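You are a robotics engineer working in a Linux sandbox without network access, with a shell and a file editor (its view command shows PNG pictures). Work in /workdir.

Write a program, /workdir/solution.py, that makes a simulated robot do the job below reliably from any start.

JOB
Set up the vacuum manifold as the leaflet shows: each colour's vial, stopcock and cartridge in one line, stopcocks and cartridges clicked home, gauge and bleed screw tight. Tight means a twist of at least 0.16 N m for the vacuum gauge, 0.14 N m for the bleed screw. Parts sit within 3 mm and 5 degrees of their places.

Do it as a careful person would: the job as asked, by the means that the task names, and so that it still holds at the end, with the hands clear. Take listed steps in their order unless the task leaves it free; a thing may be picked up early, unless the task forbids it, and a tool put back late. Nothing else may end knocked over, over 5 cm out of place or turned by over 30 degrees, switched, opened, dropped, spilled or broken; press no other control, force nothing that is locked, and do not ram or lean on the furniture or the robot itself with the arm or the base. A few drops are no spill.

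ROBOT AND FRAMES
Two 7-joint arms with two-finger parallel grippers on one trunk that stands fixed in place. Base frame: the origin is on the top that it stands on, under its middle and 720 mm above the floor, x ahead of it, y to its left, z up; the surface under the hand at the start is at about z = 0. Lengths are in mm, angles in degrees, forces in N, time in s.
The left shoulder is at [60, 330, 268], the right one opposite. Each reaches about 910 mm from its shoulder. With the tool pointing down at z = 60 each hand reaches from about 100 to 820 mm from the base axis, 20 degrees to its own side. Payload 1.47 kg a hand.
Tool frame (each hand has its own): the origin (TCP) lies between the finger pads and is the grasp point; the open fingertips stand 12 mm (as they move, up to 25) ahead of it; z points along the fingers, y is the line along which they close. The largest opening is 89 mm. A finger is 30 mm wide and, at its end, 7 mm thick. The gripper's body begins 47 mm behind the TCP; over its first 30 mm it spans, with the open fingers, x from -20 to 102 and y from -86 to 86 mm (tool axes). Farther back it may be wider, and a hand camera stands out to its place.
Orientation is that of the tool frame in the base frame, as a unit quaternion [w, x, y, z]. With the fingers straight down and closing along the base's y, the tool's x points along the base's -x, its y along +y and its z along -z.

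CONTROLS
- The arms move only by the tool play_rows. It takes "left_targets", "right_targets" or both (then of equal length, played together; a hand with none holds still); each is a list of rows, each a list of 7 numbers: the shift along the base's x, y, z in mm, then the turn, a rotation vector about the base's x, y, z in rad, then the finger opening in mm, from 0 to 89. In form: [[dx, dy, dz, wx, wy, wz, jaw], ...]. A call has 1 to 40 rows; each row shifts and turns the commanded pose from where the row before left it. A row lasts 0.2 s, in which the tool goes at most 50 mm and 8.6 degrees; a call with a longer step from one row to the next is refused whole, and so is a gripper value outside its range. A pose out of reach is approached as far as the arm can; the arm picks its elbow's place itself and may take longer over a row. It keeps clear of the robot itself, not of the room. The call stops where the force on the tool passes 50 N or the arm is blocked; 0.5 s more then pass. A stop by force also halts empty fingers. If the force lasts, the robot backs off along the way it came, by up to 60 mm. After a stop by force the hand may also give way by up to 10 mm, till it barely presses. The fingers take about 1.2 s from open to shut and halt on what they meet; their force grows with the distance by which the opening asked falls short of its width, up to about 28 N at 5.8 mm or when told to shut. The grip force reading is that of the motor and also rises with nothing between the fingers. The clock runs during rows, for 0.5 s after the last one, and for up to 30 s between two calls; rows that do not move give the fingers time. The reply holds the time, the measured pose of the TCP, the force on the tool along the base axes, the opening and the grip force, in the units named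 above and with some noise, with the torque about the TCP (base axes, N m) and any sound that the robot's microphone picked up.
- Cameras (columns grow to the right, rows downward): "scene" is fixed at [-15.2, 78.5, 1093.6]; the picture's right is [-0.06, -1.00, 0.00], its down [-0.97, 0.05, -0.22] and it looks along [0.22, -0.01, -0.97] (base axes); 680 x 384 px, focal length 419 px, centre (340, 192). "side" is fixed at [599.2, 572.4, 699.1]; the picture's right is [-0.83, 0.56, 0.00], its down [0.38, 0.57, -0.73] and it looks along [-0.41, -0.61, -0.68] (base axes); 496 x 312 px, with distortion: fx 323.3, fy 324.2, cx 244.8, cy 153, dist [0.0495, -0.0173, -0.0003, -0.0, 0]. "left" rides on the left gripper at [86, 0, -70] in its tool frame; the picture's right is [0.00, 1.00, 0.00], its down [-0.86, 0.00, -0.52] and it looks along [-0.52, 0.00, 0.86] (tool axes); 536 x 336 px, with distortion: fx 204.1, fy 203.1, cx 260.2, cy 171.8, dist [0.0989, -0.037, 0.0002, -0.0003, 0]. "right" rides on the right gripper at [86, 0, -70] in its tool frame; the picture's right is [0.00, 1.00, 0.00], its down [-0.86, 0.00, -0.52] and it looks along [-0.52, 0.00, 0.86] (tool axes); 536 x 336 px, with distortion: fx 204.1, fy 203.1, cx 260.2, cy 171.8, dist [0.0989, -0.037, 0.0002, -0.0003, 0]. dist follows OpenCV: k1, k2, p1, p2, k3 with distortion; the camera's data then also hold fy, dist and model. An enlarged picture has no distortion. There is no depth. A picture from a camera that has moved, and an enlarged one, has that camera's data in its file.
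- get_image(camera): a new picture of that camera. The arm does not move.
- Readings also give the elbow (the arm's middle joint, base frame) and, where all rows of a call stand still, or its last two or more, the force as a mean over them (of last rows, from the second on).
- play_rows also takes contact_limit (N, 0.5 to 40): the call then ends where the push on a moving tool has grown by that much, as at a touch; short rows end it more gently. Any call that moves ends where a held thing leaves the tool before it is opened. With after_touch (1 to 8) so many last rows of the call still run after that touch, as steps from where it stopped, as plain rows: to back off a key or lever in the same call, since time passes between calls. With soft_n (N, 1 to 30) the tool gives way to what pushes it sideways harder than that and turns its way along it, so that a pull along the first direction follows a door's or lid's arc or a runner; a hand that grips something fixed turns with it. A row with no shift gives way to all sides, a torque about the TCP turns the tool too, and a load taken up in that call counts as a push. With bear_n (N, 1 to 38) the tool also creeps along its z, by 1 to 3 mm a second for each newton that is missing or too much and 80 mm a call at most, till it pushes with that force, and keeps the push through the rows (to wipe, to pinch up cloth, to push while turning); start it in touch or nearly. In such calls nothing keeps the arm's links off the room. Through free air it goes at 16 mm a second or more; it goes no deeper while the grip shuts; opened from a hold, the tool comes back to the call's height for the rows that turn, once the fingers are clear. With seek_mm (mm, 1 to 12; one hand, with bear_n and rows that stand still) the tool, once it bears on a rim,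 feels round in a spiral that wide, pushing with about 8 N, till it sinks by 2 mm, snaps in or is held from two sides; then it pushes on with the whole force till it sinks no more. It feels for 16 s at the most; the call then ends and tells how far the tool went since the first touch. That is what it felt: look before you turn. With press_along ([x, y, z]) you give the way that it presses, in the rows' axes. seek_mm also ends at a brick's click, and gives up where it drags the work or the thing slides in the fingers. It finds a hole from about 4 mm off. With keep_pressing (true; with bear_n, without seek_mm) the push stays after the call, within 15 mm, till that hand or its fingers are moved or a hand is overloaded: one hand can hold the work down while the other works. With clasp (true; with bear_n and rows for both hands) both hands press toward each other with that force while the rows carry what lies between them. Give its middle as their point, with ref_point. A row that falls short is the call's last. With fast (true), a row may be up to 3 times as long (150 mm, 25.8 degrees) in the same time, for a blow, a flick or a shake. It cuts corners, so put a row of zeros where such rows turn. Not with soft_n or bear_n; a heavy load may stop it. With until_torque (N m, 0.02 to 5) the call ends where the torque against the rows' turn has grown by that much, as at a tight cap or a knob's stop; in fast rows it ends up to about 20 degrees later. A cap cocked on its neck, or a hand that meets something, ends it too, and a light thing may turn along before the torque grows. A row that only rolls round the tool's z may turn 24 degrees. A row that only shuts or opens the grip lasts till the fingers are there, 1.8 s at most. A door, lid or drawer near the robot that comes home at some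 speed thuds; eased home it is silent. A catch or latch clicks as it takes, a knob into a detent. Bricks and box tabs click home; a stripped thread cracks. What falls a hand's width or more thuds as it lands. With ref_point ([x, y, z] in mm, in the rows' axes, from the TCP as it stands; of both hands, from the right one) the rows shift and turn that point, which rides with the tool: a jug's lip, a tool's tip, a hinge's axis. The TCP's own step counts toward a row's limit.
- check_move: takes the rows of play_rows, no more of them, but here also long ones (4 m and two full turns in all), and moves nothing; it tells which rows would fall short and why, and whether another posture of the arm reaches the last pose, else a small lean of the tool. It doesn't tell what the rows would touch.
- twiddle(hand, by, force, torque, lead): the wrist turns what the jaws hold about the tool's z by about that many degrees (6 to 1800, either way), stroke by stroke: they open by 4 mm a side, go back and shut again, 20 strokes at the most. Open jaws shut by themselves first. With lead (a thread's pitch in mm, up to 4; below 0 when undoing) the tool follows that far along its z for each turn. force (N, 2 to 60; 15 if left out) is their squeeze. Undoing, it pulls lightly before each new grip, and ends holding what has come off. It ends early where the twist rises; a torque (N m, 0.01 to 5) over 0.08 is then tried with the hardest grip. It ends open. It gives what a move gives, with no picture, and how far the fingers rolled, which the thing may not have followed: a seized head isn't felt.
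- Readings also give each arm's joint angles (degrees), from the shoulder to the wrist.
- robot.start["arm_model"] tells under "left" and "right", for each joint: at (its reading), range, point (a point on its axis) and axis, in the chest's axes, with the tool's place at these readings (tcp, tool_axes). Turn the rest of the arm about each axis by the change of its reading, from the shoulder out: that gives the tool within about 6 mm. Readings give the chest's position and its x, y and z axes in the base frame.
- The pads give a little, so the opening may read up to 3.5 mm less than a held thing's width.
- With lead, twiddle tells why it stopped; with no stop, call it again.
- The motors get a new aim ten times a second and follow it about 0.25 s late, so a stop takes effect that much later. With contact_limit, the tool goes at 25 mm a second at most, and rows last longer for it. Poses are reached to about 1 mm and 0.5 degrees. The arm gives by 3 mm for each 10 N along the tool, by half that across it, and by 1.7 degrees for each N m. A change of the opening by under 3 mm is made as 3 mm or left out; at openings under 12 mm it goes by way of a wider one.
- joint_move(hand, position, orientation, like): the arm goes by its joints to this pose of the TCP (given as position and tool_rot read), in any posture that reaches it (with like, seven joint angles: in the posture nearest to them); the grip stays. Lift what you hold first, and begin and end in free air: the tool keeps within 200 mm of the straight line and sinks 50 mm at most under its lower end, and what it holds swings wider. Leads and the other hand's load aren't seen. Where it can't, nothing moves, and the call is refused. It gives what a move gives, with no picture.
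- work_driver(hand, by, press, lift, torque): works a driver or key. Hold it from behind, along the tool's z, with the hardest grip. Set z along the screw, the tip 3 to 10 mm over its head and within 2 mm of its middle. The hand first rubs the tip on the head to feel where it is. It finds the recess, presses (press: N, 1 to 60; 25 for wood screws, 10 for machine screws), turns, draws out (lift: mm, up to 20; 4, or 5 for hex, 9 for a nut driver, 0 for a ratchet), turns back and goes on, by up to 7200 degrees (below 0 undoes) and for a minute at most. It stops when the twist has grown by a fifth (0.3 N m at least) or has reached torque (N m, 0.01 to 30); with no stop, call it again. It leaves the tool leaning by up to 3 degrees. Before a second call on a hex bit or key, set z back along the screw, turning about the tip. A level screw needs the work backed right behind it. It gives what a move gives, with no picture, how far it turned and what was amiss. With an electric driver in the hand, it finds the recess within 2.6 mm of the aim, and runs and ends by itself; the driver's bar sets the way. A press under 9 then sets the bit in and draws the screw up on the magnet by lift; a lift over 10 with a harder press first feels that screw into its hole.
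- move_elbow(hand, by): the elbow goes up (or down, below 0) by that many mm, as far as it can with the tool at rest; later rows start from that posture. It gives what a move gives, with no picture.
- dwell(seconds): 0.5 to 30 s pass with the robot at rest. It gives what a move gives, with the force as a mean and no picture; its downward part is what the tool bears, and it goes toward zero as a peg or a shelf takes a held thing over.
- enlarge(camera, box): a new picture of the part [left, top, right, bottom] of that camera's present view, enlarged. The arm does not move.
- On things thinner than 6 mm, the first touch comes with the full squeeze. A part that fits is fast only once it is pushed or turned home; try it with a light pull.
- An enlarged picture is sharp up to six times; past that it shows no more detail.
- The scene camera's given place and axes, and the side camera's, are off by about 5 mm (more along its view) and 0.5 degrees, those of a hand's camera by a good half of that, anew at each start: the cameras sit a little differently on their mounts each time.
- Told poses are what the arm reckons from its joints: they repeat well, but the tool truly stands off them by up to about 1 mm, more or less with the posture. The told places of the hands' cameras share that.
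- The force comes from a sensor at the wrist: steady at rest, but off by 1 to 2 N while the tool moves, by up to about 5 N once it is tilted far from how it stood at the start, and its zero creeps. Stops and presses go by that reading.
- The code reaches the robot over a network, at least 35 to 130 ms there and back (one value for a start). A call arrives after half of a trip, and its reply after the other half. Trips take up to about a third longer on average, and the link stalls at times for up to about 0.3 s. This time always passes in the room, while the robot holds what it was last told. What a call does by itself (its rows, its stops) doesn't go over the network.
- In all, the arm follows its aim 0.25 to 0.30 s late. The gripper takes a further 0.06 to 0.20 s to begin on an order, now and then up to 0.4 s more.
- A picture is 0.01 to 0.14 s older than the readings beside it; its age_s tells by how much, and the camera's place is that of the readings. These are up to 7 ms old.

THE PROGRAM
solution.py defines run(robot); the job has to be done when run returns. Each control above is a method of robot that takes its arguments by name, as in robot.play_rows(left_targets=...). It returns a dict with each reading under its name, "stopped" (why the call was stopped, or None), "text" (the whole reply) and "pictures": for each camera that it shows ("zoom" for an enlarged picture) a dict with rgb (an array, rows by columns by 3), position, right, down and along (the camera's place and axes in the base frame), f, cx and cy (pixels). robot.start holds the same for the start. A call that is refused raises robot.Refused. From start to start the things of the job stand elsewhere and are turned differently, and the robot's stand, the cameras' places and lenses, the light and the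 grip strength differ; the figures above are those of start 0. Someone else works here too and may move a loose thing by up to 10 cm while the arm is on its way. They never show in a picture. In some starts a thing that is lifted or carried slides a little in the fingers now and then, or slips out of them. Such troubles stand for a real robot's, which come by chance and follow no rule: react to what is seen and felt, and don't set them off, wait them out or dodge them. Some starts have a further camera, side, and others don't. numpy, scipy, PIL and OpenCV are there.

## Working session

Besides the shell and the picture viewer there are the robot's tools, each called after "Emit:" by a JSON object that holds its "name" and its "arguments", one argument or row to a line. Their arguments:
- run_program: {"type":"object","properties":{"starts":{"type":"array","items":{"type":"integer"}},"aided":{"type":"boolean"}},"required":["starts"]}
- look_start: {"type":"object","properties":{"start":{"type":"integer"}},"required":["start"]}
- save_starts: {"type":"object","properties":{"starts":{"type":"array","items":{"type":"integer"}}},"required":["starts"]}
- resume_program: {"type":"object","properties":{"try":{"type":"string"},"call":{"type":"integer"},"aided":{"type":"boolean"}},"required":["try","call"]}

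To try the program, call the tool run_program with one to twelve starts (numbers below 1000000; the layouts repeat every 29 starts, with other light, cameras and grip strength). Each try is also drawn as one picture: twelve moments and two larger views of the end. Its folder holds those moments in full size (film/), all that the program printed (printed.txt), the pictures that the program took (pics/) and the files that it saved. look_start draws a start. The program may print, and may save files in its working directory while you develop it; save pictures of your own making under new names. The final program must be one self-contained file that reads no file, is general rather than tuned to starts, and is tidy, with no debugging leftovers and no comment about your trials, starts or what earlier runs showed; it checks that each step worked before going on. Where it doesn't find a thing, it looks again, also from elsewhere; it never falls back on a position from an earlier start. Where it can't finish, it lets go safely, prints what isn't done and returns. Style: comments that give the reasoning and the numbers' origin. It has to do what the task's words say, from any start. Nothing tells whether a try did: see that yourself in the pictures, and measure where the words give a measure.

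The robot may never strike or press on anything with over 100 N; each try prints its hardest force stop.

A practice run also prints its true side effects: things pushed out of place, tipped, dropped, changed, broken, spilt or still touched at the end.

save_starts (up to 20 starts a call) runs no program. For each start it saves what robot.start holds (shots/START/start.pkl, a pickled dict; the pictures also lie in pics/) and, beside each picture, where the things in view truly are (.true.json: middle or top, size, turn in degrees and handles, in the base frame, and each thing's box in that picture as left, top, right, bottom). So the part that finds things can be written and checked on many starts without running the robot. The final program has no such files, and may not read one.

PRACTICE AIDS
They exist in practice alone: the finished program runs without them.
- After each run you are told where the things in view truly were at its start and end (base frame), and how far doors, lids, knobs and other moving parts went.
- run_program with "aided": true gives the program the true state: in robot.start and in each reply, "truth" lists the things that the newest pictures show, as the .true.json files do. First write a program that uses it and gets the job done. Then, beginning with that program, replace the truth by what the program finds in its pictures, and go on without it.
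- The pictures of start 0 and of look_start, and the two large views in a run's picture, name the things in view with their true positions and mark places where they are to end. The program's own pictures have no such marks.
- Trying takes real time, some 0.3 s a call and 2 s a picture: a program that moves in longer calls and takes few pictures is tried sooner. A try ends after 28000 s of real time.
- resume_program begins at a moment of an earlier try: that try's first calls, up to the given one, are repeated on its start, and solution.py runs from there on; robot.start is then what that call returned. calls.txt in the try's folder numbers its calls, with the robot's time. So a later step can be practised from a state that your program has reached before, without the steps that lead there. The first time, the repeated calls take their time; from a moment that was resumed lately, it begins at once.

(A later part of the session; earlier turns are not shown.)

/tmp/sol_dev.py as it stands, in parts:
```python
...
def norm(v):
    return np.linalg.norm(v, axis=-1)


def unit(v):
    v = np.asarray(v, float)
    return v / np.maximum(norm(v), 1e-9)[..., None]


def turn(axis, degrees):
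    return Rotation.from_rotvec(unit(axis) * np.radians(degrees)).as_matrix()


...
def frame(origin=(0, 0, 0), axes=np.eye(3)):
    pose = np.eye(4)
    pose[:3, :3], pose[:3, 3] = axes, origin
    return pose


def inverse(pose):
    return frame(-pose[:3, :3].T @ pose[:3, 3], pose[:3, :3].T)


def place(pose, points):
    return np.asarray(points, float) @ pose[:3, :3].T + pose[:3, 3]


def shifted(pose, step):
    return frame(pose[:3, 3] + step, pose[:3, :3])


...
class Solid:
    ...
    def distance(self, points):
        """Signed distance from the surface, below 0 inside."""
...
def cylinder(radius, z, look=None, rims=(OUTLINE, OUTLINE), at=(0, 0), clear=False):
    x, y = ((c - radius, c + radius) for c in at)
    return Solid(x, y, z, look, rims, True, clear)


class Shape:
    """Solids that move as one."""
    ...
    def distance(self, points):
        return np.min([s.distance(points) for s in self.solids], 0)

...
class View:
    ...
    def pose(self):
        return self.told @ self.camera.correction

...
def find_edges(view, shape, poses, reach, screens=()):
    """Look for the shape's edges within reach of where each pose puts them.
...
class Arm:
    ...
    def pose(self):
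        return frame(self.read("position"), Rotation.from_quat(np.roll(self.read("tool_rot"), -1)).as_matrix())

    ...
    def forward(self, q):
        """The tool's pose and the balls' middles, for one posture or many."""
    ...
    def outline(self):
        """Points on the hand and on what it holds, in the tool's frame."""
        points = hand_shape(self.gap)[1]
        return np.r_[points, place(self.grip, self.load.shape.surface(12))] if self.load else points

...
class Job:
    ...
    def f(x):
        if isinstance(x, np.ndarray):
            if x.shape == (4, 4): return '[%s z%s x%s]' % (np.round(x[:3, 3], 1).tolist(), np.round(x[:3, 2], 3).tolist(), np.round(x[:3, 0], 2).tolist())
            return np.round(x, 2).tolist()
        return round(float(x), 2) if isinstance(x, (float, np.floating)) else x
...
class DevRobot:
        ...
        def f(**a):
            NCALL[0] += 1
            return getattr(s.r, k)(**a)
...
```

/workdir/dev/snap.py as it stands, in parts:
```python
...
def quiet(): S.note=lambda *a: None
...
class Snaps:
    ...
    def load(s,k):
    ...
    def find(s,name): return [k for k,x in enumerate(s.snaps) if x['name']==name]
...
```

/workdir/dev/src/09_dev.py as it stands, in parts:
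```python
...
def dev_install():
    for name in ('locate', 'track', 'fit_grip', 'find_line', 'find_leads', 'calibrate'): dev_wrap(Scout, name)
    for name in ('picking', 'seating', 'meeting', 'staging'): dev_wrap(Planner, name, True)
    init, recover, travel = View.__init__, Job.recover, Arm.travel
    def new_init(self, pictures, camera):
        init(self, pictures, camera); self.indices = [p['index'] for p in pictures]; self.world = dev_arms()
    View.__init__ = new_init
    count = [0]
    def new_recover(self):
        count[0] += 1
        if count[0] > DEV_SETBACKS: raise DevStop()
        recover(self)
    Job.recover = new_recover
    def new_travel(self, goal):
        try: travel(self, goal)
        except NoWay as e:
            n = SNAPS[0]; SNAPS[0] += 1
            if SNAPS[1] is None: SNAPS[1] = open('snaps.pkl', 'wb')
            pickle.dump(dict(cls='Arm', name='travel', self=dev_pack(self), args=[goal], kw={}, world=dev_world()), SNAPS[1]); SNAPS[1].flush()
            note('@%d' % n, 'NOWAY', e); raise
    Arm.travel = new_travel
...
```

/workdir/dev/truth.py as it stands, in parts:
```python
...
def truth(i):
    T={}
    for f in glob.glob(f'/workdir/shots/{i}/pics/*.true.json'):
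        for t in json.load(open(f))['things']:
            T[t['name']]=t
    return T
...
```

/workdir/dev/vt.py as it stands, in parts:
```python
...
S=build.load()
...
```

View /workdir/view/a.png

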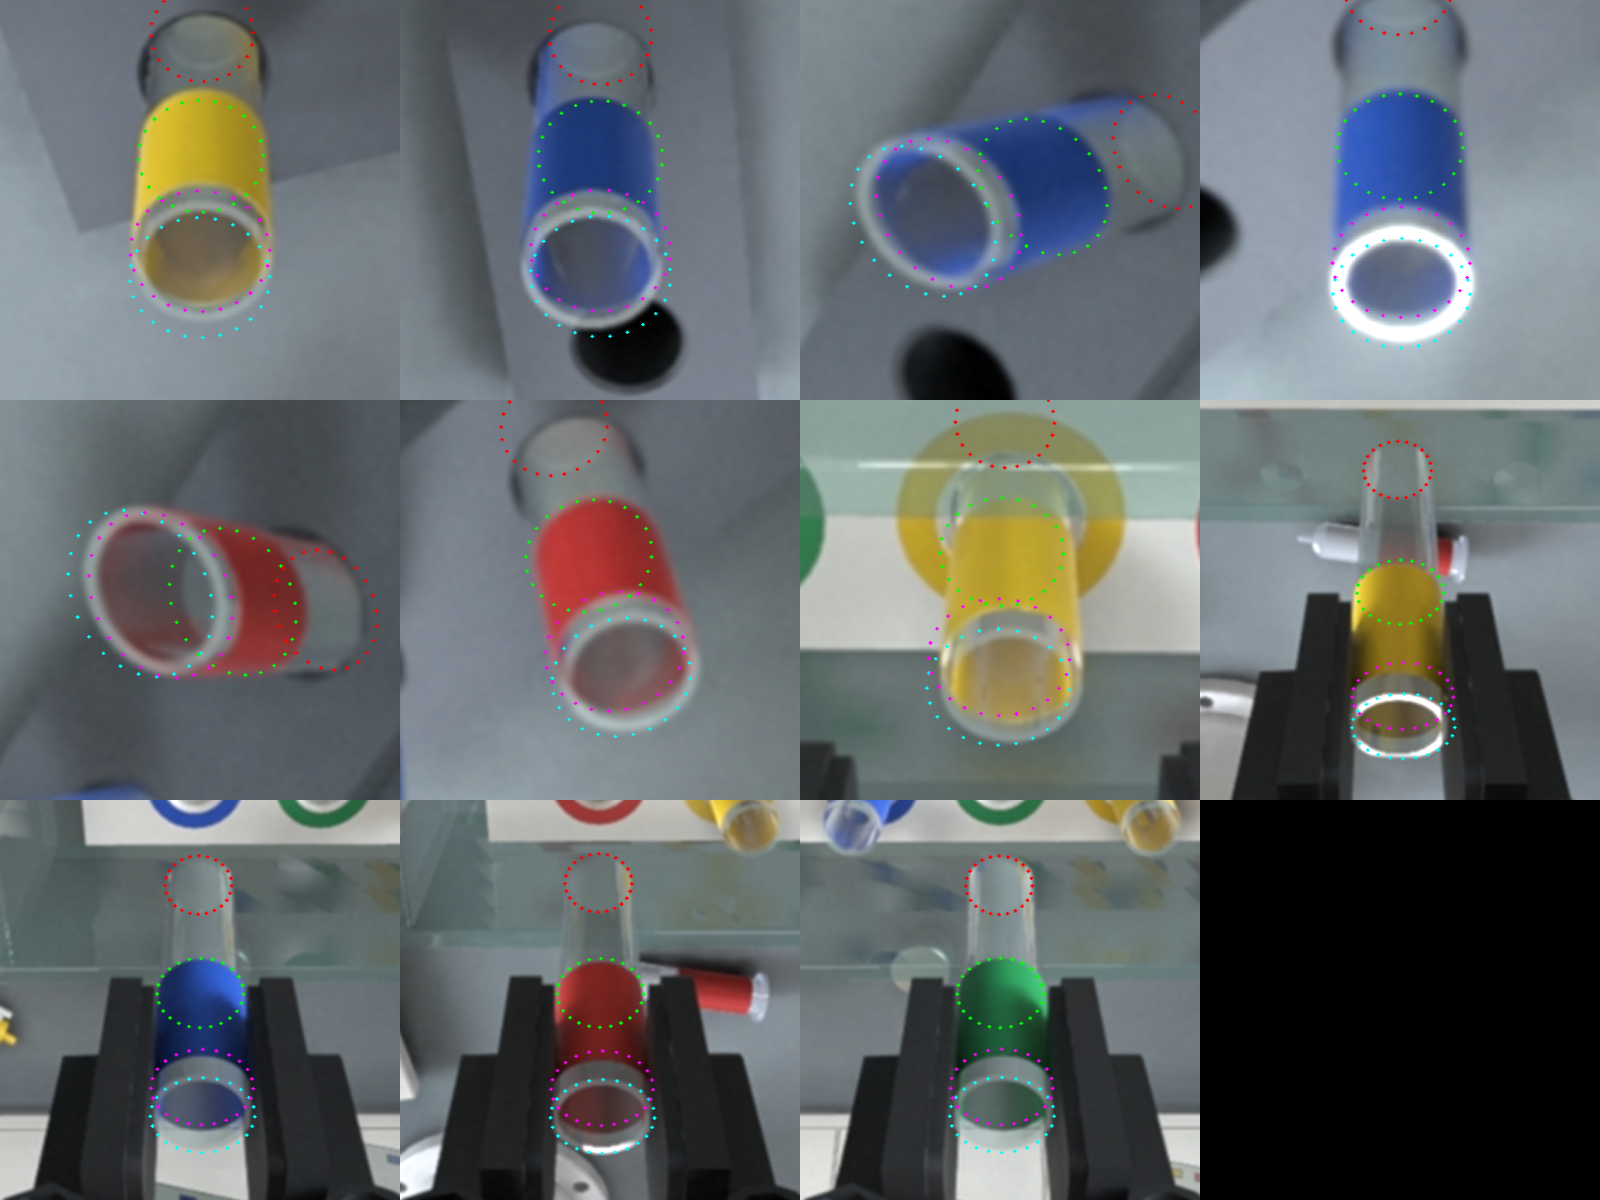

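```bash
cd /workdir && grep -h "^calib" runs/01[567]_*/log.txt | cut -c1-105; cat > dev/ringh.py <<'E'
from snap import *
quiet()
from scipy.spatial.transform import Rotation
for d in sys.argv[1:]:
    R=Snaps(d); f,a,kw=R.load(R.find('calibrate')[0]); views=a[0]; f(views); sc=R.job.scout
    cameras,tank=[x.camera for x in sc.arms],sc.tank
    n=15+3*len(views)
    spreads=np.r_[np.tile(np.r_[3,3,4,np.radians([0.35]*3)],2),30,30,1,[0.5]*3*len(views),30,30]
    total=np.zeros(n+2)
    for c,cam in enumerate(cameras): total[6*c:6*c+6]=np.r_[cam.correction[:3,3],Rotation.from_matrix(cam.correction[:3,:3]).as_rotvec()]
    for reach in (3,2,1.2,1.2,1.2):
        normal,pull=np.diag(spreads**-2.),-total/spreads**2
        for k,view in enumerate(views):
            own=slice(15+3*k,18+3*k)
            _,p,ac,off,sure,step,_=S.find_edges(view,S.TANK,S.shifted(tank.pose,total[own]+total[n]*S.Z)[None],reach)
            sl,c,ax=np.zeros((len(p),n+2)),6*cameras.index(view.camera),view.pose[:3,:3]
            sl[:,c:c+6]=-np.c_[ac@ax,np.cross(p-view.eye,ac)@ax]
            sl[:,12:15]=np.c_[ac[:,:2],np.cross(p-tank.middle,ac)[:,2]]; sl[:,own]=ac; sl[:,n]=ac[:,2]
            loc=S.place(S.inverse(S.shifted(tank.pose,total[own])),p); cen=np.c_[np.round((loc[:,0]+21)/42)*42-21,loc[:,1]*0-6,loc[:,2]]
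            rad=S.unit(loc-cen)@tank.pose[:3,:3].T; sl[:,n+1]=(rad*ac).sum(1); off=off-sl[:,n+1]*total[n+1]
            w=sure**2/(1+(off/(2*step))**2)**2/(2*step)**2
            normal+=sl.T@(w[:,None]*sl); pull+=sl.T@(w*off)
        m=np.linalg.solve(normal,pull); total+=m
        for cam,q in zip(cameras,m[:12].reshape(2,6)): cam.correction=cam.correction@S.frame(q[:3],Rotation.from_rotvec(q[3:]).as_matrix())
        tank.pose=S.frame(tank.pose[:3,3]+(*m[12:14],0),S.turn(S.Z,np.degrees(m[14]))@tank.pose[:3,:3])
    sd=np.sqrt(np.diag(np.linalg.inv(normal)))
    print(d,'dz %.2f +-%.2f dr %.2f'%(total[n],sd[n],total[n+1]),total[:3].round(1),np.degrees(total[3:6]).round(2),total[6:9].round(1),np.degrees(total[9:12]).round(2),'sd',sd[:3].round(2),np.degrees(sd[3:6]).round(2),tank.pose[:2,3].round(1))
E
cd dev && python ringh.py 017_start{0,1,2,4,6}
```

```text
calib [-0.5, -0.17, 0.86] [-0.21, 0.07, 0.15] [-1.34, 1.17, 0.31] [0.11, 0.1, 0.14] [[329.4, -40.1, 0.0] 
calib [-1.75, 0.46, -2.39] [-0.25, -0.11, -0.23] [1.15, -1.31, 3.29] [-0.44, -0.14, 0.11] [[280.0, -90.4,
calib [-3.29, 1.95, 0.02] [-0.28, 0.4, 0.0] [0.42, -3.47, 2.5] [-0.0, -0.03, 0.27] [[330.2, 309.7, -0.0] 
calib [-1.99, -0.39, -3.67] [0.01, -0.11, 0.1] [-4.09, -3.64, -0.47] [-0.12, -0.09, -0.02] [[330.5, 209.9
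calib [-0.49, 0.6, -3.53] [-0.17, 0.15, -0.08] [-0.77, -0.4, 1.85] [0.25, 0.06, 0.07] [[330.1, -39.7, 0.0
calib [0.47, 1.23, -4.32] [0.08, -0.05, -0.16] [2.11, 0.47, 1.73] [0.14, -0.14, 0.31] [[330.4, 109.7, -0.
calib [-0.95, 2.14, 4.68] [-0.2, -0.32, 0.03] [0.96, 0.03, 2.04] [-0.09, 0.04, -0.05] [[279.8, 10.4, 0.0]
calib [0.11, -0.41, 0.97] [-0.09, -0.02, 0.12] [-1.03, -1.77, -2.46] [-0.03, 0.09, -0.06] [[329.9, 209.0,
calib [2.22, 1.54, -2.89] [-0.03, 0.12, -0.2] [-0.25, -1.56, 4.89] [0.2, 0.04, -0.2] [[329.4, 60.9, 0.0] 
calib [-0.05, 2.48, -0.95] [0.03, 0.11, -0.12] [-0.37, -2.15, 1.94] [0.1, 0.36, 0.25] [[330.2, 109.7, -0.
calib [-0.36, -1.57, 0.18] [0.14, -0.15, -0.03] [1.41, 0.57, -3.99] [0.04, 0.02, 0.05] [[280.4, 59.8, -0.
calib [-1.52, 1.36, -0.04] [0.02, 0.13, 0.03] [0.84, 2.77, 1.64] [0.01, -0.37, -0.17] [[329.4, 210.2, -0.
calib [-0.18, -3.04, 2.53] [0.13, 0.16, 0.13] [-3.17, -0.68, -1.28] [0.39, 0.17, -0.02] [[330.4, 209.6, 0
calib [3.16, -2.37, 3.89] [0.14, 0.12, 0.04] [0.66, 0.47, 2.39] [0.14, -0.14, -0.22] [[330.0, 9.9, -0.0] 
calib [-0.61, -1.33, 0.12] [0.18, -0.11, -0.03] [1.35, 0.73, -4.07] [0.05, 0.04, 0.06] [[280.3, 59.8, -0.
calib [-1.61, 1.4, 0.03] [0.03, 0.14, 0.01] [0.67, 2.22, 1.96] [-0.11, -0.31, -0.22] [[329.4, 210.4, -0.0
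calib [0.13, -3.05, 2.82] [0.15, 0.13, 0.13] [-2.72, -0.76, -1.1] [0.37, 0.13, -0.02] [[330.5, 209.6, -0.
calib [3.07, -2.42, 3.96] [0.14, 0.13, 0.02] [0.39, 0.21, 2.38] [0.1, -0.07, -0.29] [[330.0, 10.0, -0.0] 
calib [0.71, -0.13, 1.52] [0.16, 0.03, 0.14] [0.08, 2.42, 0.31] [-0.09, 0.36, -0.29] [[330.0, -40.3, -0.0
017_start0 dz -0.64 +-2.59 dr -0.33 [-0.7 -1.7  1.3] [ 0.19 -0.11 -0.02] [ 1.2  0.1 -3. ] [0.03 0.06 0.05] sd [0.5  1.4  2.23] [0.09 0.08 0.08] [280.2  59.7]
017_start1 dz 0.73 +-1.43 dr -0.30 [-1.8  1.5  0.1] [ 0.    0.17 -0.01] [0.6 2.4 1.9] [-0.12 -0.31 -0.22] sd [0.53 0.91 1.3 ] [0.09 0.09 0.12] [329.5 210.3]
017_start2 dz -0.44 +-1.17 dr -0.17 [ 0.1 -3.4  3.6] [0.15 0.13 0.14] [-2.7 -0.9 -0.3] [ 0.39  0.13 -0.03] sd [0.53 0.87 1.01] [0.09 0.09 0.12] [330.5 209.5]
017_start4 dz 3.46 +-2.59 dr -0.27 [ 3.  -0.8  1.4] [0.13 0.13 0.03] [ 0.2  1.8 -0.1] [ 0.07 -0.06 -0.3 ] sd [0.47 1.4  2.23] [0.09 0.07 0.08] [330.  10.]
017_start6 dz -0.01 +-2.59 dr -0.18 [ 0.8 -0.3  1.9] [0.15 0.02 0.14] [0.1 2.4 0.7] [-0.08  0.36 -0.29] sd [0.45 1.4  2.23] [0.09 0.06 0.07] [330.  -40.3]
```

```bash
cd /workdir && sed -n '/PICK manifold lid/,$p' runs/017_start2/log.txt | grep -v "joint {" | grep -v "^@.*\(track\|locate\|fit_grip\)$" | sed -e "s/stopped in row [0-9]* (\([a-z]*\) hand)/stop/" | cut -c1-230 | head -120
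```

```text
PICK manifold lid left set in cost 0.72 tool [[269.2, 445.9, 46.0] z[-0.103, -0.019, -0.995] x[0.98, 0.18, -0.1]] w 10.0 24.0 grip [[3.2, 31.0, 45.9] z[-0.105, 0.0, -0.995] x[0.99, -0.0, -0.1]] pic #396 err [1.3, 0.1, 0.0] tilt 0/
   . 561.4 #397 l play_  [336.0, 523.8, 183.3] F [-0.1, -0.4, -0.3] gap 23.5 
   . 568.0 #401 l play_  [275.9, 447.5, 110.7] F [0.0, -0.5, -0.2] gap 23.5 
track manifold lid 0.83 [[272.6, 414.8, 0.0] z[-0.0, -0.0, 1.0] x[0.98, 0.18, 0.0]] moved 0.81 pic #402 err [0.6, -0.2, 0.0] tilt 0/0 yaw 11.0
   . 569.0 #403 l play_  [273.7, 445.8, 100.6] F [0.3, -0.3, -0.4] gap 23.5 
   . 573.2 #404 l play_ {'contact_limit': 4} [267.9, 446.2, 46.0] F [0.2, -0.5, 0.0] gap 23.5 
   . 574.6 #405 l play_  [268.0, 446.3, 45.9] F [0.3, -0.4, 3.1] gap 10.1 
   . 576.0 #406 l play_  [267.8, 446.1, 102.1] F [0.1, -0.1, -3.1] gap 10.1 
@103 seating took 0.0
SET manifold lid left [[361.4, 208.4, 131.9] z[0.008, 0.104, -0.995] x[-0.0, -0.99, -0.1]] cost 0.0
   . 580.6 #410 l play_  [361.7, 209.4, 158.2] F [0.1, -0.4, -2.7] gap 10.1 
   . 581.8 #411 l play_  [291.2, 209.3, 168.2] F [0.3, -0.5, -2.5] gap 10.1 
track tank 0.64 [[330.1, 210.0, -0.0] z[-0.0, -0.0, 1.0] x[0.0, -1.0, -0.0]] moved 0.71 pic #412 err [0.1, 0.0, -0.0] tilt 0/0 yaw -90.0
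fit_grip manifold lid 1 0.74 tip,top moved [[-0.66, 0.36, 0.7], [-0.65, 0.93, 0.7]] grip [[3.0, 31.4, 46.2] z[-0.103, 0.008, -0.995] x[0.99, -0.0, -0.1]] pic #413 err [0.9, 0.3, -0.3] tilt 1/0 yaw -90.0
   . 583.4 #414 l play_  [362.0, 208.3, 157.9] F [0.2, -0.4, -2.7] gap 10.1 
   . 585.6 #415 l play_ {'contact_limit': 4} [362.5, 208.5, 141.5] F [0.2, -0.7, -2.7] gap 10.1 
   . 586.4 #416 l play_  [362.1, 207.6, 141.8] F [0.3, -0.4, -2.5] gap 10.1 
   . 589.2 #417 l play_ {'bear_n': 5, 'soft_n': 2} [361.6, 207.7, 131.9] F [1.0, -0.6, 2.5] gap 10.1 
  light [-0.06, -0.53, -0.26]
   . 590.0 #418 l play_  [361.4, 207.8, 132.0] F [0.4, -0.1, 0.3] gap 10.1 
   . 590.9 #419 l play_  [361.4, 207.7, 132.0] F [1.0, -1.0, -1.2] gap 10.1 
   . 592.1 #420 l play_  [361.6, 207.8, 131.4] F [0.5, -0.6, 0.2] gap 23.5 
   . 593.3 #421 l play_  [361.3, 207.8, 173.2] F [0.1, -0.3, -0.2] gap 23.5 
track manifold lid 0.76 [[329.6, 210.0, 86.0] z[-0.0, -0.0, 1.0] x[0.0, -1.0, -0.0]] moved 0.48 pic #422 err [0.6, 1.0, 0.0] tilt 0/0 yaw -90.0
CONFIRM manifold lid True 0.48
locate vacuum gauge 0.86 [[448.7, 33.4, 0.2] z[0.004, -0.001, 1.0] x[1.0, 0.08, -0.0]] 0.86 [[448.8, 33.3, 0.0] z[0.0, 0.0, 1.0] x[1.0, 0.09, -0.0]]
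track fittings holder 0.26 [[322.0, -45.0, -0.0] z[-0.0, 0.0, 1.0] x[1.0, 0.0, 0.0]] moved 1.13 pic #426
@109 picking took 0.4
PICK vacuum gauge left set in cost 0.05 tool [[448.8, 33.3, 47.5] z[-0.0, 0.0, -1.0] x[-0.94, -0.34, -0.0]] w 39.78 53.78 grip [[0.0, -0.0, 47.5] z[-0.0, 0.0, -1.0] x[-0.97, -0.26, 0.0]] pic #426 err [0.8, -0.7, -0.8] tilt 0/0 yaw
   . 601.0 #427 l play_  [512.7, 141.7, 182.5] F [0.3, -0.5, 0.0] gap 53.5 
   . 604.4 #430 l play_  [448.7, 33.3, 112.7] F [0.1, -0.4, -0.1] gap 53.5 
track vacuum gauge 0.92 [[448.5, 34.1, 0.0] z[0.0, 0.0, 1.0] x[1.0, 0.09, -0.0]] moved 0.82 pic #431 err [0.5, 0.1, -0.8] tilt 0/0 yaw -115.0
   . 605.3 #432 l play_  [448.7, 34.4, 102.5] F [0.3, -0.3, -0.1] gap 53.5 
   . 609.5 #433 l play_ {'contact_limit': 4} [449.0, 34.2, 48.0] F [0.1, -0.5, -0.2] gap 53.5 
   . 611.5 #434 l play_  [449.1, 34.1, 48.0] F [0.1, -0.2, 0.2] gap 39.9 
   . 613.0 #435 l play_  [449.1, 34.6, 104.5] F [0.3, -0.6, -0.4] gap 39.9 
@111 seating took 0.0
SET vacuum gauge left [[324.2, 314.4, 151.5] z[-0.005, 0.007, -1.0] x[-0.0, 1.0, 0.01]] cost 0.0
   . 621.0 #439 l play_  [324.5, 314.3, 178.8] F [-0.1, -0.4, -0.8] gap 39.9 
track manifold lid 0.45 [[330.0, 209.8, 86.0] z[-0.0, 0.0, 1.0] x[0.0, -1.0, 0.0]] moved 0.26 pic #440 err [1.0, 0.8, -0.0] tilt 0/0 yaw -90.0
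fit_grip vacuum gauge 1 0.91 tip,top moved [[0.62, 0.42, 0.38], [-0.07, 0.53, 0.38]] grip [[0.9, 0.4, 48.4] z[-0.012, -0.002, -1.0] x[-0.97, -0.25, 0.01]] pic #441 err [0.7, 0.3, -0.4] tilt 1/1 yaw 136.0
   . 622.1 #442 l play_  [322.8, 315.0, 179.8] F [0.1, -0.3, -0.7] gap 39.9 
   . 624.3 #443 l play_ {'contact_limit': 4} [323.6, 313.9, 163.3] F [0.3, -0.7, -0.7] gap 39.9 
   . 625.1 #444 l play_  [323.7, 313.9, 163.5] F [0.4, -0.4, -0.8] gap 39.9 
   . 627.7 #445 l play_ {'bear_n': 5, 'soft_n': 2} [323.6, 314.9, 154.1] F [-0.5, 2.6, 3.5] gap 39.9 
  light [0.15, 0.51, 2.22]
   . 628.5 #446 l play_  [323.3, 315.0, 154.1] F [1.6, -1.4, 2.0] gap 39.9 
   . 629.3 #447 l play_  [323.2, 315.1, 154.1] F [0.2, -0.6, 3.2] gap 39.9 
   . 630.1 #448 l play_  [323.1, 315.1, 154.1] F [0.8, -0.7, 0.6] gap 39.9 
   . 673.3 #449 l twidd {'by': 720, 'force': 15, 'torque': 0.22, 'lead': 1.5} [324.0, 316.1, 152.8] F [0.3, -0.5, 0.0] gap 58.8 ['fingers rolled: 720.0', 'strokes: 5']
   . 713.1 #450 l twidd {'by': 720, 'force': 15, 'torque': 0.22, 'lead': 1.5} [324.6, 315.7, 154.5] F [0.0, -0.3, -0.1] gap 59.6 ['fingers rolled: 336.0', 'strokes: 5', 'stopped: the twist at the wrist rose to the torque asked for
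   . 714.1 #451 l play_  [324.6, 315.7, 182.3] F [0.0, 0.0, -0.2] gap 59.6 
track vacuum gauge 0.86 [[324.9, 315.1, 103.5] z[-0.0, 0.0, 1.0] x[-0.25, -0.97, 0.0]] moved 1.16 pic #452 err [0.9, -0.9, -0.3] tilt 0/0 yaw 145.0
CONFIRM vacuum gauge True 1.16
locate bleed screw 0.82 [[459.9, 180.6, -0.3] z[-0.041, -0.016, 0.999] x[0.96, -0.29, 0.03]] 0.78 [[458.8, 180.1, -0.0] z[-0.0, -0.0, 1.0] x[1.0, 0.04, 0.0]]
@116 picking took 0.4
PICK bleed screw left set in cost 0.13 tool [[458.8, 180.1, 43.5] z[0.0, 0.0, -1.0] x[-0.53, 0.85, 0.0]] w 23.56 37.56 grip [[-0.0, 0.0, 43.5] z[0.0, 0.0, -1.0] x[-0.5, 0.87, -0.0]] pic #456 err [0.8, 0.1, -0.1] tilt 0/0 yaw 87.0
   . 722.5 #457 l play_  [460.0, 302.7, 179.2] F [0.3, -0.2, -0.1] gap 37.6 
   . 730.4 #461 l play_  [459.3, 180.0, 109.0] F [0.1, -0.2, -0.2] gap 37.6 
track bleed screw 0.86 [[458.6, 180.8, -0.0] z[-0.0, -0.0, 1.0] x[1.0, 0.04, 0.0]] moved 0.74 pic #462 err [0.6, 0.8, -0.1] tilt 0/0 yaw 87.0
   . 731.3 #463 l play_  [459.1, 181.3, 98.0] F [0.0, -0.6, 0.0] gap 37.6 
   . 735.5 #464 l play_ {'contact_limit': 4} [458.6, 180.5, 44.0] F [0.2, -0.3, 0.0] gap 37.6 
   . 736.9 #465 l play_  [458.7, 180.5, 44.1] F [0.3, -0.4, 0.4] gap 24.8 
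   . 738.4 #466 l play_  [458.3, 180.8, 100.1] F [0.1, -0.4, -0.8] gap 24.8 
@118 seating took 0.0
SET bleed screw left [[324.0, 104.5, 147.6] z[0.003, 0.002, -1.0] x[-0.0, 1.0, 0.0]] cost 0.0
   . 742.4 #470 l play_  [324.2, 105.8, 175.9] F [0.1, -0.2, -0.6] gap 24.4 
track manifold lid 0.63 [[331.2, 209.3, 86.0] z[0.0, -0.0, 1.0] x[0.0, -1.0, -0.0]] moved 1.34 pic #471 err [1.2, -0.7, -0.0] tilt 0/0 yaw -90.0
fit_grip bleed screw 1 0.82 tip,top moved [[0.75, 0.4, 0.17], [-0.3, 0.33, 0.18]] grip [[1.0, 0.4, 44.3] z[-0.033, 0.001, -0.999] x[-0.5, 0.87, 0.02]] pic #472 err [0.7, 1.3, -0.4] tilt 2/1 yaw 48.0
   . 743.5 #473 l play_  [325.0, 104.0, 174.6] F [0.5, -0.3, -0.9] gap 24.4 
   . 745.8 #474 l play_ {'contact_limit': 4} [325.2, 105.2, 159.3] F [-0.2, -0.7, -0.3] gap 24.4 
   . 746.6 #475 l play_  [324.9, 104.2, 159.4] F [0.1, -0.5, -0.3] gap 24.4 
   . 749.2 #476 l play_ {'bear_n': 5, 'soft_n': 2} [324.8, 104.6, 153.0] F [-0.9, -0.9, 5.3] gap 24.4 
  light [-0.16, -0.22, 5.22]
   . 750.0 #477 l play_  [324.4, 104.6, 153.0] F [1.7, -0.6, 2.3] gap 24.4 
   . 750.8 #478 l play_  [324.0, 104.7, 153.2] F [1.6, -0.9, 2.6] gap 24.4 
   . 751.6 #479 l play_  [324.0, 104.7, 153.2] F [1.7, -0.7, 2.4] gap 24.4 
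   . 793.5 #480 l twidd {'by': 720, 'force': 15, 'torque': 0.2, 'lead': 1.5} [323.7, 104.7, 150.2] F [-0.1, -0.2, 0.0] gap 37.2 ['fingers rolled: 720.0', 'strokes: 5']
   . 846.5 #481 l twidd {'by': 720, 'force': 15, 'torque': 0.2, 'lead': 1.5} [323.6, 105.8, 147.7] F [0.1, -0.1, 0.4] gap 36.3 ['fingers rolled: 720.0', 'strokes: 6']
   . 907.5 #482 l twidd {'by': 720, 'force': 15, 'torque': 0.2, 'lead': 1.5} [324.0, 104.9, 144.8] F [0.0, 0.1, -0.1] gap 36.3 ['fingers rolled: 691.0', 'strokes: 7', 'stopped: the twist at the wrist rose to the torque asked for']
   . 908.6 #483 l play_  [323.6, 105.5, 173.2] F [0.0, 0.2, -0.3] gap 36.3 
track bleed screw 0.83 [[324.4, 102.8, 103.5] z[0.0, 0.0, 1.0] x[0.87, -0.5, 0.0]] moved 1.81 pic #484 err [0.4, -1.2, 0.5] tilt 0/0 yaw 51.0
CONFIRM bleed screw True 1.81
locate red stopcock 0.75 [[324.0, -218.6, 5.4] z[0.982, -0.182, 0.039] x[-0.17, -0.97, -0.16]] 0.71 [[324.0, -218.5, 6.5] z[0.982, -0.187, 0.0] x[-0.18, -0.92, -0.34]]
@123 picking took 0.1
PICK red stopcock right pass cost 1.69 tool [[326.3, -221.6, 26.7] z[-0.0, -0.0, -1.0] x[0.98, -0.19, -0.0]] w 18.1 32.1 grip [[-2.8, -2.6, 20.2] z[1.0, 0.0, -0.0] x[0.0, 0.94, 0.34]] pic #488 err [-0.5, -0.6, -0.4] tilt 90/90 yaw
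   . 915.9 #489 r play_  [274.1, -115.6, 170.0] F [-0.8, 0.2, 0.6] gap 32.3 
   . 921.6 #493 r play_  [326.2, -221.5, 91.9] F [-1.2, 0.4, 0.5] gap 32.3 
track red stopcock 0.87 [[325.2, -218.5, 6.5] z[0.984, -0.179, 0.0] x[-0.17, -0.92, -0.34]] moved 1.26 pic #494 err [0.7, -0.5, -0.4] tilt 90/90 yaw 80.0
   . 922.5 #495 r play_  [327.9, -222.6, 81.3] F [-0.9, 0.4, 0.5] gap 32.3 
   . 926.7 #496 r play_ {'contact_limit': 4} [327.8, -220.7, 26.8] F [-0.9, 0.1, 0.8] gap 32.3 
   . 928.1 #497 r play_  [327.9, -220.6, 26.8] F [-0.9, 0.4, 0.7] gap 18.5 
   . 929.6 #498 r play_  [327.8, -221.0, 83.4] F [-1.0, 0.3, 0.5] gap 18.5 
@125 seating took 0.0
@126 meeting took 0.1
PASS red stopcock right [[330.1, -22.9, 177.1] z[-0.0, 0.707, -0.707] x[-0.0, 0.71, 0.71]] cost 0.32 grip [[0.0, -2.6, 47.5] z[0.0, 0.0, -1.0] x[0.0, 1.0, 0.0]]
   . 930.7 #499 l play_  [323.4, 105.5, 172.8] F [-0.1, 0.1, -0.1] gap 32.3 
fit_grip red stopcock 2 0.83 tip,top moved [[-0.48, -0.05, -0.03], [-0.48, 0.17, 0.26]] grip [[-3.5, -2.6, 20.3] z[1.0, 0.01, 0.01] x[-0.01, 0.95, 0.3]] pic #507 err [0.0, 0.4, 0.8] tilt 45/45 yaw 111.0
   . 946.5 #509 l play_  [330.6, 40.9, 211.1] F [0.1, -0.5, -1.1] gap 32.3 
fit_grip red stopcock 3 0.83 tip,top moved [[-0.25, -0.1, 0.02], [-0.25, -0.04, 0.15]] grip [[-3.7, -2.7, 20.3] z[1.0, 0.012, 0.014] x[-0.02, 0.96, 0.28]] pic #510 err [0.1, 0.3, 0.6] tilt 46/45 yaw 111.0
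   . 948.4 #512 l play_  [330.8, 40.3, 210.9] F [-0.1, -0.5, -1.0] gap 32.3 
   . 951.0 #513 l play_ {'contact_limit': 4} [330.4, 23.2, 192.4] F [0.0, -0.5, -1.1] gap 32.3 
   . 952.4 #514 l play_  [329.2, 22.9, 193.2] F [-3.0, 0.1, 1.1] gap 12.8 
   . 953.6 #515 l play_  [330.6, 23.4, 193.0] F [-0.1, -0.5, -1.1] gap 31.9 
   . 955.2 #516 l play_  [328.9, 102.3, 270.8] F [0.0, -0.5, -0.8] gap 31.9 
SETBACK the other hand didn't get the red stopcock right
   . 956.0 #517 r play_  [330.1, -22.9, 177.1] F [-0.9, 0.9, 0.3] gap 18.5 
@129 seating took 0.0
@130 meeting took 0.0
PASS red stopcock right [[330.2, -122.4, 177.5] z[-0.0, 0.713, -0.702] x[-0.01, 0.7, 0.71]] cost 0.57 grip [[0.0, -2.6, 47.5] z[0.0, 0.0, -1.0] x[0.0, 1.0, 0.0]]
   . 956.9 #518 l play_  [329.0, 101.9, 270.4] F [0.0, -0.3, -1.1] gap 31.9 
fit_grip red stopcock 2 0.8 tip,top moved [[-0.28, -0.04, -0.32], [-0.27, -0.19, -0.61]] grip [[-4.0, -2.7, 20.0] z[1.0, 0.007, 0.004] x[-0.01, 0.96, 0.27]] pic #522 err [0.0, 0.4, 0.4] tilt 45/45 yaw 114.0
   . 960.8 #524 l play_  [328.5, -59.1, 210.3] F [0.1, -0.5, -1.0] gap 31.9 
fit_grip red stopcock 3 0.78 tip,top moved [[-0.38, -0.15, -0.1], [-0.38, -0.12, -0.04]] grip [[-4.4, -2.9, 19.9] z[1.0, 0.008, 0.006] x[-0.01, 0.96, 0.26]] pic #525 err [0.0, -0.6, 0.2] tilt 45/45 yaw 114.0
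   . 961.9 #527 l play_  [330.8, -59.3, 212.5] F [-0.1, -0.2, -1.2] gap 31.9 
   . 964.5 #528 l play_ {'contact_limit': 4} [329.0, -77.0, 194.3] F [0.1, -0.2, -1.0] gap 31.9 
   . 965.9 #529 l play_  [328.0, -76.7, 194.9] F [-2.4, 1.1, 1.0] gap 12.8 
   . 967.1 #530 l play_  [329.6, -77.0, 193.4] F [0.0, -0.4, -1.1] gap 31.9 
   . 968.7 #531 l play_  [330.7, 2.5, 271.0] F [0.0, -0.4, -1.2] gap 31.9 
SETBACK the other hand didn't get the red stopcock right
```

```bash
cd /workdir && grep -h -B4 "NOWAY.*refused" runs/017_start*/log.txt | cut -c1-200; grep -c NOWAY runs/017_start*/log.txt; tail -qn1 runs/017_start*/log.txt
```

```text
   . 40.4 #39 l joint {'dq': 1.3} [229.1, 710.1, 400.1] F [0.3, 0.2, -0.2] gap 88.8 
   . 43.5 #40 r joint {'dq': 0.9} [325.2, 245.0, 165.6] F [0.4, 0.2, 0.1] gap 88.8 
   . 48.7 #42 r joint {'dq': 1.0} [324.8, 174.7, 165.3] F [0.0, 0.3, 0.2] gap 88.8 
   . right check_move ['right hand would fall short: row 8 (row 8: the arm would meet the other arm; short by 9.0 mm and 2.0 degrees; no clear posture reaches the last pose from here; it does with the
@2 NOWAY joint_move was refused: it found no way there; nothing moved
   . right check_move ['right hand would fall short: row 8 (row 8: the arm would meet the other arm; short by 3.0 mm and 2.0 degrees; no clear posture reaches the last pose from here; it does with the
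@3 NOWAY joint_move was refused: it found no way there; nothing moved
   . 50.6 #48 r joint {'dq': 1.9} [268.2, 145.1, 153.9] F [0.2, 0.2, 0.3] gap 88.8 
   . right check_move ['right hand would fall short: row 7, 8 (row 7: the arm would meet the other arm; short by 12.0 mm and 4.0 degrees; no clear posture reaches the last pose from here; it does with
@4 NOWAY joint_move was refused: it found no way there; nothing moved
--
   . 40.6 #39 l joint {'dq': 1.9} [231.0, 709.9, 400.2] F [0.0, 0.4, 0.3] gap 88.8 
   . 43.8 #40 r joint {'dq': 1.8} [320.6, 244.2, 165.1] F [-0.2, 0.1, 0.2] gap 88.8 
   . 48.5 #42 r joint {'dq': 0.8} [320.3, 172.6, 165.7] F [-0.4, 0.0, 0.4] gap 88.8 
   . right check_move ['right hand would fall short: row 8 (row 8: the arm would meet the other arm; short by 12.0 mm and 3.0 degrees; no clear posture reaches the last pose from here; it does with th
@2 NOWAY joint_move was refused: it found no way there; nothing moved
   . right check_move ['right hand would fall short: row 8 (row 8: the arm would meet the other arm; short by 4.0 mm and 2.0 degrees; no clear posture reaches the last pose from here; it does with the
@3 NOWAY joint_move was refused: it found no way there; nothing moved
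   . 50.7 #48 r joint {'dq': 3.4} [264.8, 143.6, 154.4] F [0.0, 0.3, -0.1] gap 88.8 
   . right check_move ['right hand would fall short: row 7, 8 (row 7: the arm would meet the other arm; short by 13.0 mm and 5.0 degrees; no clear posture reaches the last pose from here; it does with
@4 NOWAY joint_move was refused: it found no way there; nothing moved
--
leads yellow stopcock [(0.84, [134.0, 5.0, 6.0]), (0.56, [280.0, -365.0, 6.0]), (0.51, [490.0, -178.0, 6.0])]
leads yellow cartridge [(0.59, [474.0, -173.0, 9.0]), (0.36, [291.0, -333.0, 9.0])]
leads yellow vial [(0.48, [279.0, -330.0, 8.0]), (0.33, [298.0, -276.0, 42.0]), (0.33, [327.0, 222.0, 83.0])]
   . left check_move ['left hand would fall short: row 3, 4, 5, 6, 7, 8 (row 3: the arm would meet the other arm; short by 18.0 mm and 2.0 degrees; another posture of the arm reaches the last pose)']
@67 NOWAY joint_move was refused: it found no way there; nothing moved
   . left check_move ['left hand would fall short: row 5, 6, 7, 8 (row 5: the arm would meet the other arm; short by 39.0 mm and 7.0 degrees; no clear posture reaches the last pose from here; it does 
@68 NOWAY joint_move was refused: it found no way there; nothing moved
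   . left check_move ['left hand would fall short: row 6, 7, 8 (row 6: joint 1 at its end (1 is at the shoulder); short by 22.0 mm and 6.0 degrees; no clear posture reaches the last pose from here; it
@69 NOWAY joint_move was refused: it found no way there; nothing moved
   . left check_move ['left hand would fall short: row 5, 6, 7, 8 (row 5: the arm would meet the other arm; short by 43.0 mm and 0.0 degrees; no clear posture reaches the last pose from here; it does 
@70 NOWAY joint_move was refused: it found no way there; nothing moved
--
PICK yellow vial left set in cost 1.22 tool [[273.3, -351.5, 43.5] z[0.208, -0.002, -0.978] x[0.98, -0.01, 0.21]] w 16.59 30.59 grip [[18.3, -0.0, 80.6] z[-0.271, 0.0, -0.962] x[0.14, 0.99, -0.04]] pi
   . 415.2 #288 l play_  [236.8, -243.2, 206.5] F [0.1, -0.3, -0.1] gap 30.4 
   . 417.4 #289 l joint {'dq': 1.7} [236.6, -243.3, 265.9] F [0.1, -0.6, 0.4] gap 30.4 
   . left check_move ['left hand would fall short: row 8 (row 8: the arm would meet the other arm; short by 12.0 mm and 7.0 degrees; no clear posture reaches the last pose from here; it does with the 
@75 NOWAY joint_move was refused: it found no way there; nothing moved
--
   . 102.6 #54 l joint {'dq': 1.0} [230.9, 708.9, 400.2] F [0.2, 0.1, 0.0] gap 88.8 
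   . 107.8 #55 r joint {'dq': 15.2} [514.1, -301.1, 410.6] F [0.3, 0.1, 0.3] gap 30.9 
   . 111.3 #56 r joint {'dq': 10.1} [206.4, 141.2, 413.5] F [0.7, 0.4, 0.4] gap 30.9 
   . right check_move ['right hand would fall short: row 6, 7, 8 (row 6: the arm would meet the other arm; short by 11.0 mm and 0.0 degrees; no clear posture reaches the last pose from here; it does w
@9 NOWAY joint_move was refused: it found no way there; nothing moved
runs/017_start0/log.txt:3
runs/017_start1/log.txt:3
runs/017_start2/log.txt:8
runs/017_start4/log.txt:0
runs/017_start6/log.txt:1
CPU 93.98
CPU 86.44
CPU 143.18
CPU 108.6
CPU 103.27
```

```bash
cd /workdir/dev && cat > vcal.py <<'E'
from snap import *
quiet()
rows=[]
def off(v,pose,r,z0,z1,look,rims,which):
    sh=S.Shape(S.cylinder(r,(z0,z1),look,rims))
    h,p,ac,o,sure,step,_=S.find_edges(v,sh,pose[None],2.5)
    loc=S.place(S.inverse(pose),p); a=ac@pose[:3,:3]
    if which=='side': m=(abs(a[:,2])<0.2)&(loc[:,2]>z0+1)&(loc[:,2]<z1-1)
    else: m=(abs(loc[:,2]-which)<0.1)&(abs(a[:,2])>0.35)
    m&=sure>0.5
    if not m.any(): return np.nan
    return np.median(o[m]/(1 if which=='side' else a[m,2]))
for d in sorted(glob.glob('/workdir/runs/017*')):
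    R=Snaps(d.split('/')[-1])
    for k in R.find('fit_grip'):
        f,a,kw=R.load(k); arm=a[0]
        if arm.load.kind!='vial' or len(a[1])>1: continue
        t=R.truth.get(arm.load.name)
        if not t or t['tilt']>1: continue
        pose=arm.pose@arm.grip; e=(S.place(pose,(0,0,37))-t['centre'])@arm.pose[:3,:3]
        tp=S.frame(np.array(t['centre'])-(0,0,37))
        v=a[1][0]; c=arm.load.colour; out=[]
        for P in (pose,tp):
            out+=[43.2+off(v,P,8.3,43.2,68,c,(S.NEAR,None),43.2),69+off(v,P,8.3,43.2,69,c,(None,S.NEAR),69),8.3+off(v,P,8.3,43.2,52,c,(None,None),'side')]
        print(R.start,k,c,arm.name,e.round(1),np.round(out,1)); rows.append(out)
print(np.nanmedian(rows,0),np.nanstd(rows,0))
E
python vcal.py
```

```text
0 22 blue right [ 1.2 -0.3  0.2] [43.4  nan  8.2  nan  nan  8. ]
0 34 green left [ 0.2 -0.5 -0.2] [43.4  nan  8.4 43.4  nan  7.5]
0 42 red left [ 0.2 -0.2  1.6] [44.8  nan  8.8  nan  nan  9.3]
0 53 green left [1.8 0.7 2.7] [47.6  nan  7.7  nan  nan  nan]
1 15 yellow left [0.6 0.3 0.3] [44.1  nan  8.5 42.8  nan  9. ]
1 24 blue left [ 0.1 -0.8 -0.2] [43.3  nan  8.7 43.5  nan  8.4]
1 33 red left [0.7 0.5 0. ] [44.1  nan  8.4 43.5  nan  8.5]
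1 41 green left [-0.3 -0.5  0.3] [43.2  nan  8.3 43.4  nan  8.6]
1 50 yellow left [ 1.8 -0.4  2.7] [47.6  nan  8.2  nan  nan  8.3]
1 60 blue left [ 1.2 -0.6  2.9] [47.8  nan  8.4  nan  nan  7.9]
1 78 green left [-2.  -0.3  3.5] [43.3  nan  8.4 42.9  nan  8.1]
2 16 green left [ 0.3 -0.5 -0.2] [42.8  nan  8.4 42.4  nan  8.3]
2 25 red left [0.9 0.1 0.2] [43.8  nan  8.5  nan  nan  8.6]
2 34 yellow left [0.3 0.5 0.5] [43.2  nan  8.6 42.8  nan  8.2]
2 42 blue left [-0.3  0.4  0.1] [44.1  nan  8.4 44.4  nan  nan]
2 54 yellow right [1.2 0.  3.2] [47.8  nan  8.4  nan  nan  9. ]
4 12 yellow right [ 1.4  0.3 -0.1] [44.5  nan  9.1  nan  nan  9.1]
4 21 green left [-0.5 -0.2  0.1] [43.1  nan  9.  43.8  nan  8.3]
4 30 red left [ 1.1  0.1 -0.3] [44.2  nan  8.7  nan  nan  8.9]
4 38 blue left [ 0.3 -0.1 -0. ] [43.6  nan  8.7 43.1  nan  8.9]
6 21 yellow right [2.8 0.1 0.4] [47.   nan  7.7  nan  nan  7.8]
6 32 blue right [ 1.  -0.2  0.2] [44.   nan  8.7  nan  nan  8.5]
6 41 red left [-0.  -0.9  0.4] [42.9  nan  8.6 43.   nan  7.9]
6 49 green left [ 0.5 -0.2 -0.4] [44.4  nan  8.2 44.1  nan  nan]
[44.03703093         nan  8.44076441 43.42676729         nan  8.38788773] [1.65246339        nan 0.33054234 0.5565445         nan 0.45878702]/workdir/dev/vcal.py:26: RuntimeWarning: All-NaN slice encountered
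  print(np.nanmedian(rows,0),np.nanstd(rows,0))
numpy/lib/_nanfunctions_impl.py:2015: RuntimeWarning: Degrees of freedom <= 0 for slice.
  var = nanvar(a, axis=axis, dtype=dtype, out=out, ddof=ddof,
```

```bash
cd /workdir/dev && cat > noway.py <<'E'
from snap import *
quiet()
for d in sys.argv[1:]:
    R=Snaps(d)
    for k in R.find('travel'):
        f,a,kw=R.load(k); arm=f.__self__; q=a[0]
        tool,balls=arm.forward(q); pts=S.place(tool,arm.outline())
        ob=arm.other.forward(arm.other.joints)[1]
        dd=S.norm(balls[:,None]-ob)-arm.RADII[:,None]-arm.RADII; i,j=np.unravel_index(dd.argmin(),dd.shape)
        hd=S.norm(pts[:,None]-ob)-arm.RADII
        print(d,k,arm.name,tool[:3,3].round(),'balls %.0f (%d,%d)'%(dd.min(),i,j),'hand-balls %.0f (%d)'%(hd.min(),hd.min(0).argmin()),'hand-base %.0f'%arm.other.base.distance(pts).min(),'balls-base %.0f'%(arm.other.base.distance(balls)-arm.RADII).min(),'other q',np.degrees(arm.other.joints).round(), arm.other.pose[:3,3].round())
E
python noway.py 017_start{0,1,2,6}; grep -h "meet the other" ../runs/017*/log.txt | head -3
```

```text
017_start0 23 left [132.  39. 252.] balls 70 (10,8) hand-balls 52 (8) hand-base 220 balls-base 252 other q [ 59. -12.  -2. 136.  -1.  57.  58.] [274.  -2. 196.]
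017_start0 24 left [130. -37. 252.] balls 11 (9,6) hand-balls 19 (8) hand-base 100 balls-base 165 other q [ 59. -12.  -2. 136.  -1.  57.  58.] [274.  -2. 196.]
017_start0 54 right [131.  -3. 250.] balls 64 (10,8) hand-balls 46 (8) hand-base 183 balls-base 217 other q [-53. -18.  -1. 141.  -0.  57. -53.] [274.  38. 194.]
017_start1 2 right [209. 218. 178.] balls 82 (10,1) hand-balls 58 (0) hand-base 68 balls-base 85 other q [  51.  -11.   13.  100.    2.   91. -116.] [230. 710. 400.]
017_start1 3 right [243. 182. 154.] balls 50 (9,1) hand-balls 63 (0) hand-base 73 balls-base 60 other q [  51.  -11.   13.  100.    2.   91. -116.] [230. 710. 400.]
017_start1 4 right [209. 218. 178.] balls 82 (10,1) hand-balls 58 (0) hand-base 68 balls-base 85 other q [  51.  -11.   13.  100.    2.   91. -116.] [230. 710. 400.]
017_start2 2 right [205. 217. 178.] balls 79 (10,1) hand-balls 55 (0) hand-base 65 balls-base 82 other q [ 51. -11.  13. 100.   2.  90. -26.] [231. 710. 400.]
017_start2 3 right [239. 181. 154.] balls 47 (9,1) hand-balls 60 (0) hand-base 70 balls-base 57 other q [ 51. -11.  13. 100.   2.  90. -26.] [231. 710. 400.]
017_start2 4 right [205. 217. 178.] balls 79 (10,1) hand-balls 55 (0) hand-base 65 balls-base 82 other q [ 51. -11.  13. 100.   2.  90. -26.] [231. 710. 400.]
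017_start2 67 left [ 217. -221.  172.] balls 88 (6,10) hand-balls 64 (0) hand-base 74 balls-base 89 other q [  57.  -26.   -5.  108.   -2.   98. -128.] [270. -86. 435.]
017_start2 68 left [ 280. -205.  172.] balls 71 (6,10) hand-balls 118 (0) hand-base 128 balls-base 150 other q [  57.  -26.   -5.  108.   -2.   98. -128.] [270. -86. 435.]
017_start2 69 left [ 343. -222.  172.] balls 60 (6,10) hand-balls 168 (0) hand-base 176 balls-base 198 other q [  57.  -26.   -5.  108.   -2.   98. -128.] [270. -86. 435.]
017_start2 70 left [ 268. -226.  143.] balls 84 (6,10) hand-balls 107 (0) hand-base 117 balls-base 126 other q [  57.  -26.   -5.  108.   -2.   98. -128.] [270. -86. 435.]
017_start2 75 left [ 260. -351.  107.] balls 37 (8,1) hand-balls 52 (0) hand-base 57 balls-base 30 other q [ -50.  -11.  -14.  100.   -2.   91. -154.] [ 230. -710.  400.]
017_start6 9 right [258. 304. 153.] balls 89 (8,1) hand-balls 40 (0) hand-base 50 balls-base 94 other q [ 52. -11.  12. 100.   2.  90. -26.] [231. 709. 400.]
   . right check_move ['right hand would fall short: row 8 (row 8: the arm would meet the other arm; short by 9.0 mm and 2.0 degrees; no clear posture reaches the last pose from here; it does with the tool turned by [-7.0, 13.0, 0.0] degrees about the base axes)']
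   . right check_move ['right hand would fall short: row 8 (row 8: the arm would meet the other arm; short by 3.0 mm and 2.0 degrees; no clear posture reaches the last pose from here; it does with the tool turned by [-7.0, 12.0, -6.0] degrees about the base axes)']
   . right check_move ['right hand would fall short: row 7, 8 (row 7: the arm would meet the other arm; short by 12.0 mm and 4.0 degrees; no clear posture reaches the last pose from here; it does with the tool turned by [-7.0, 13.0, 0.0] degrees about the base axes)']
```

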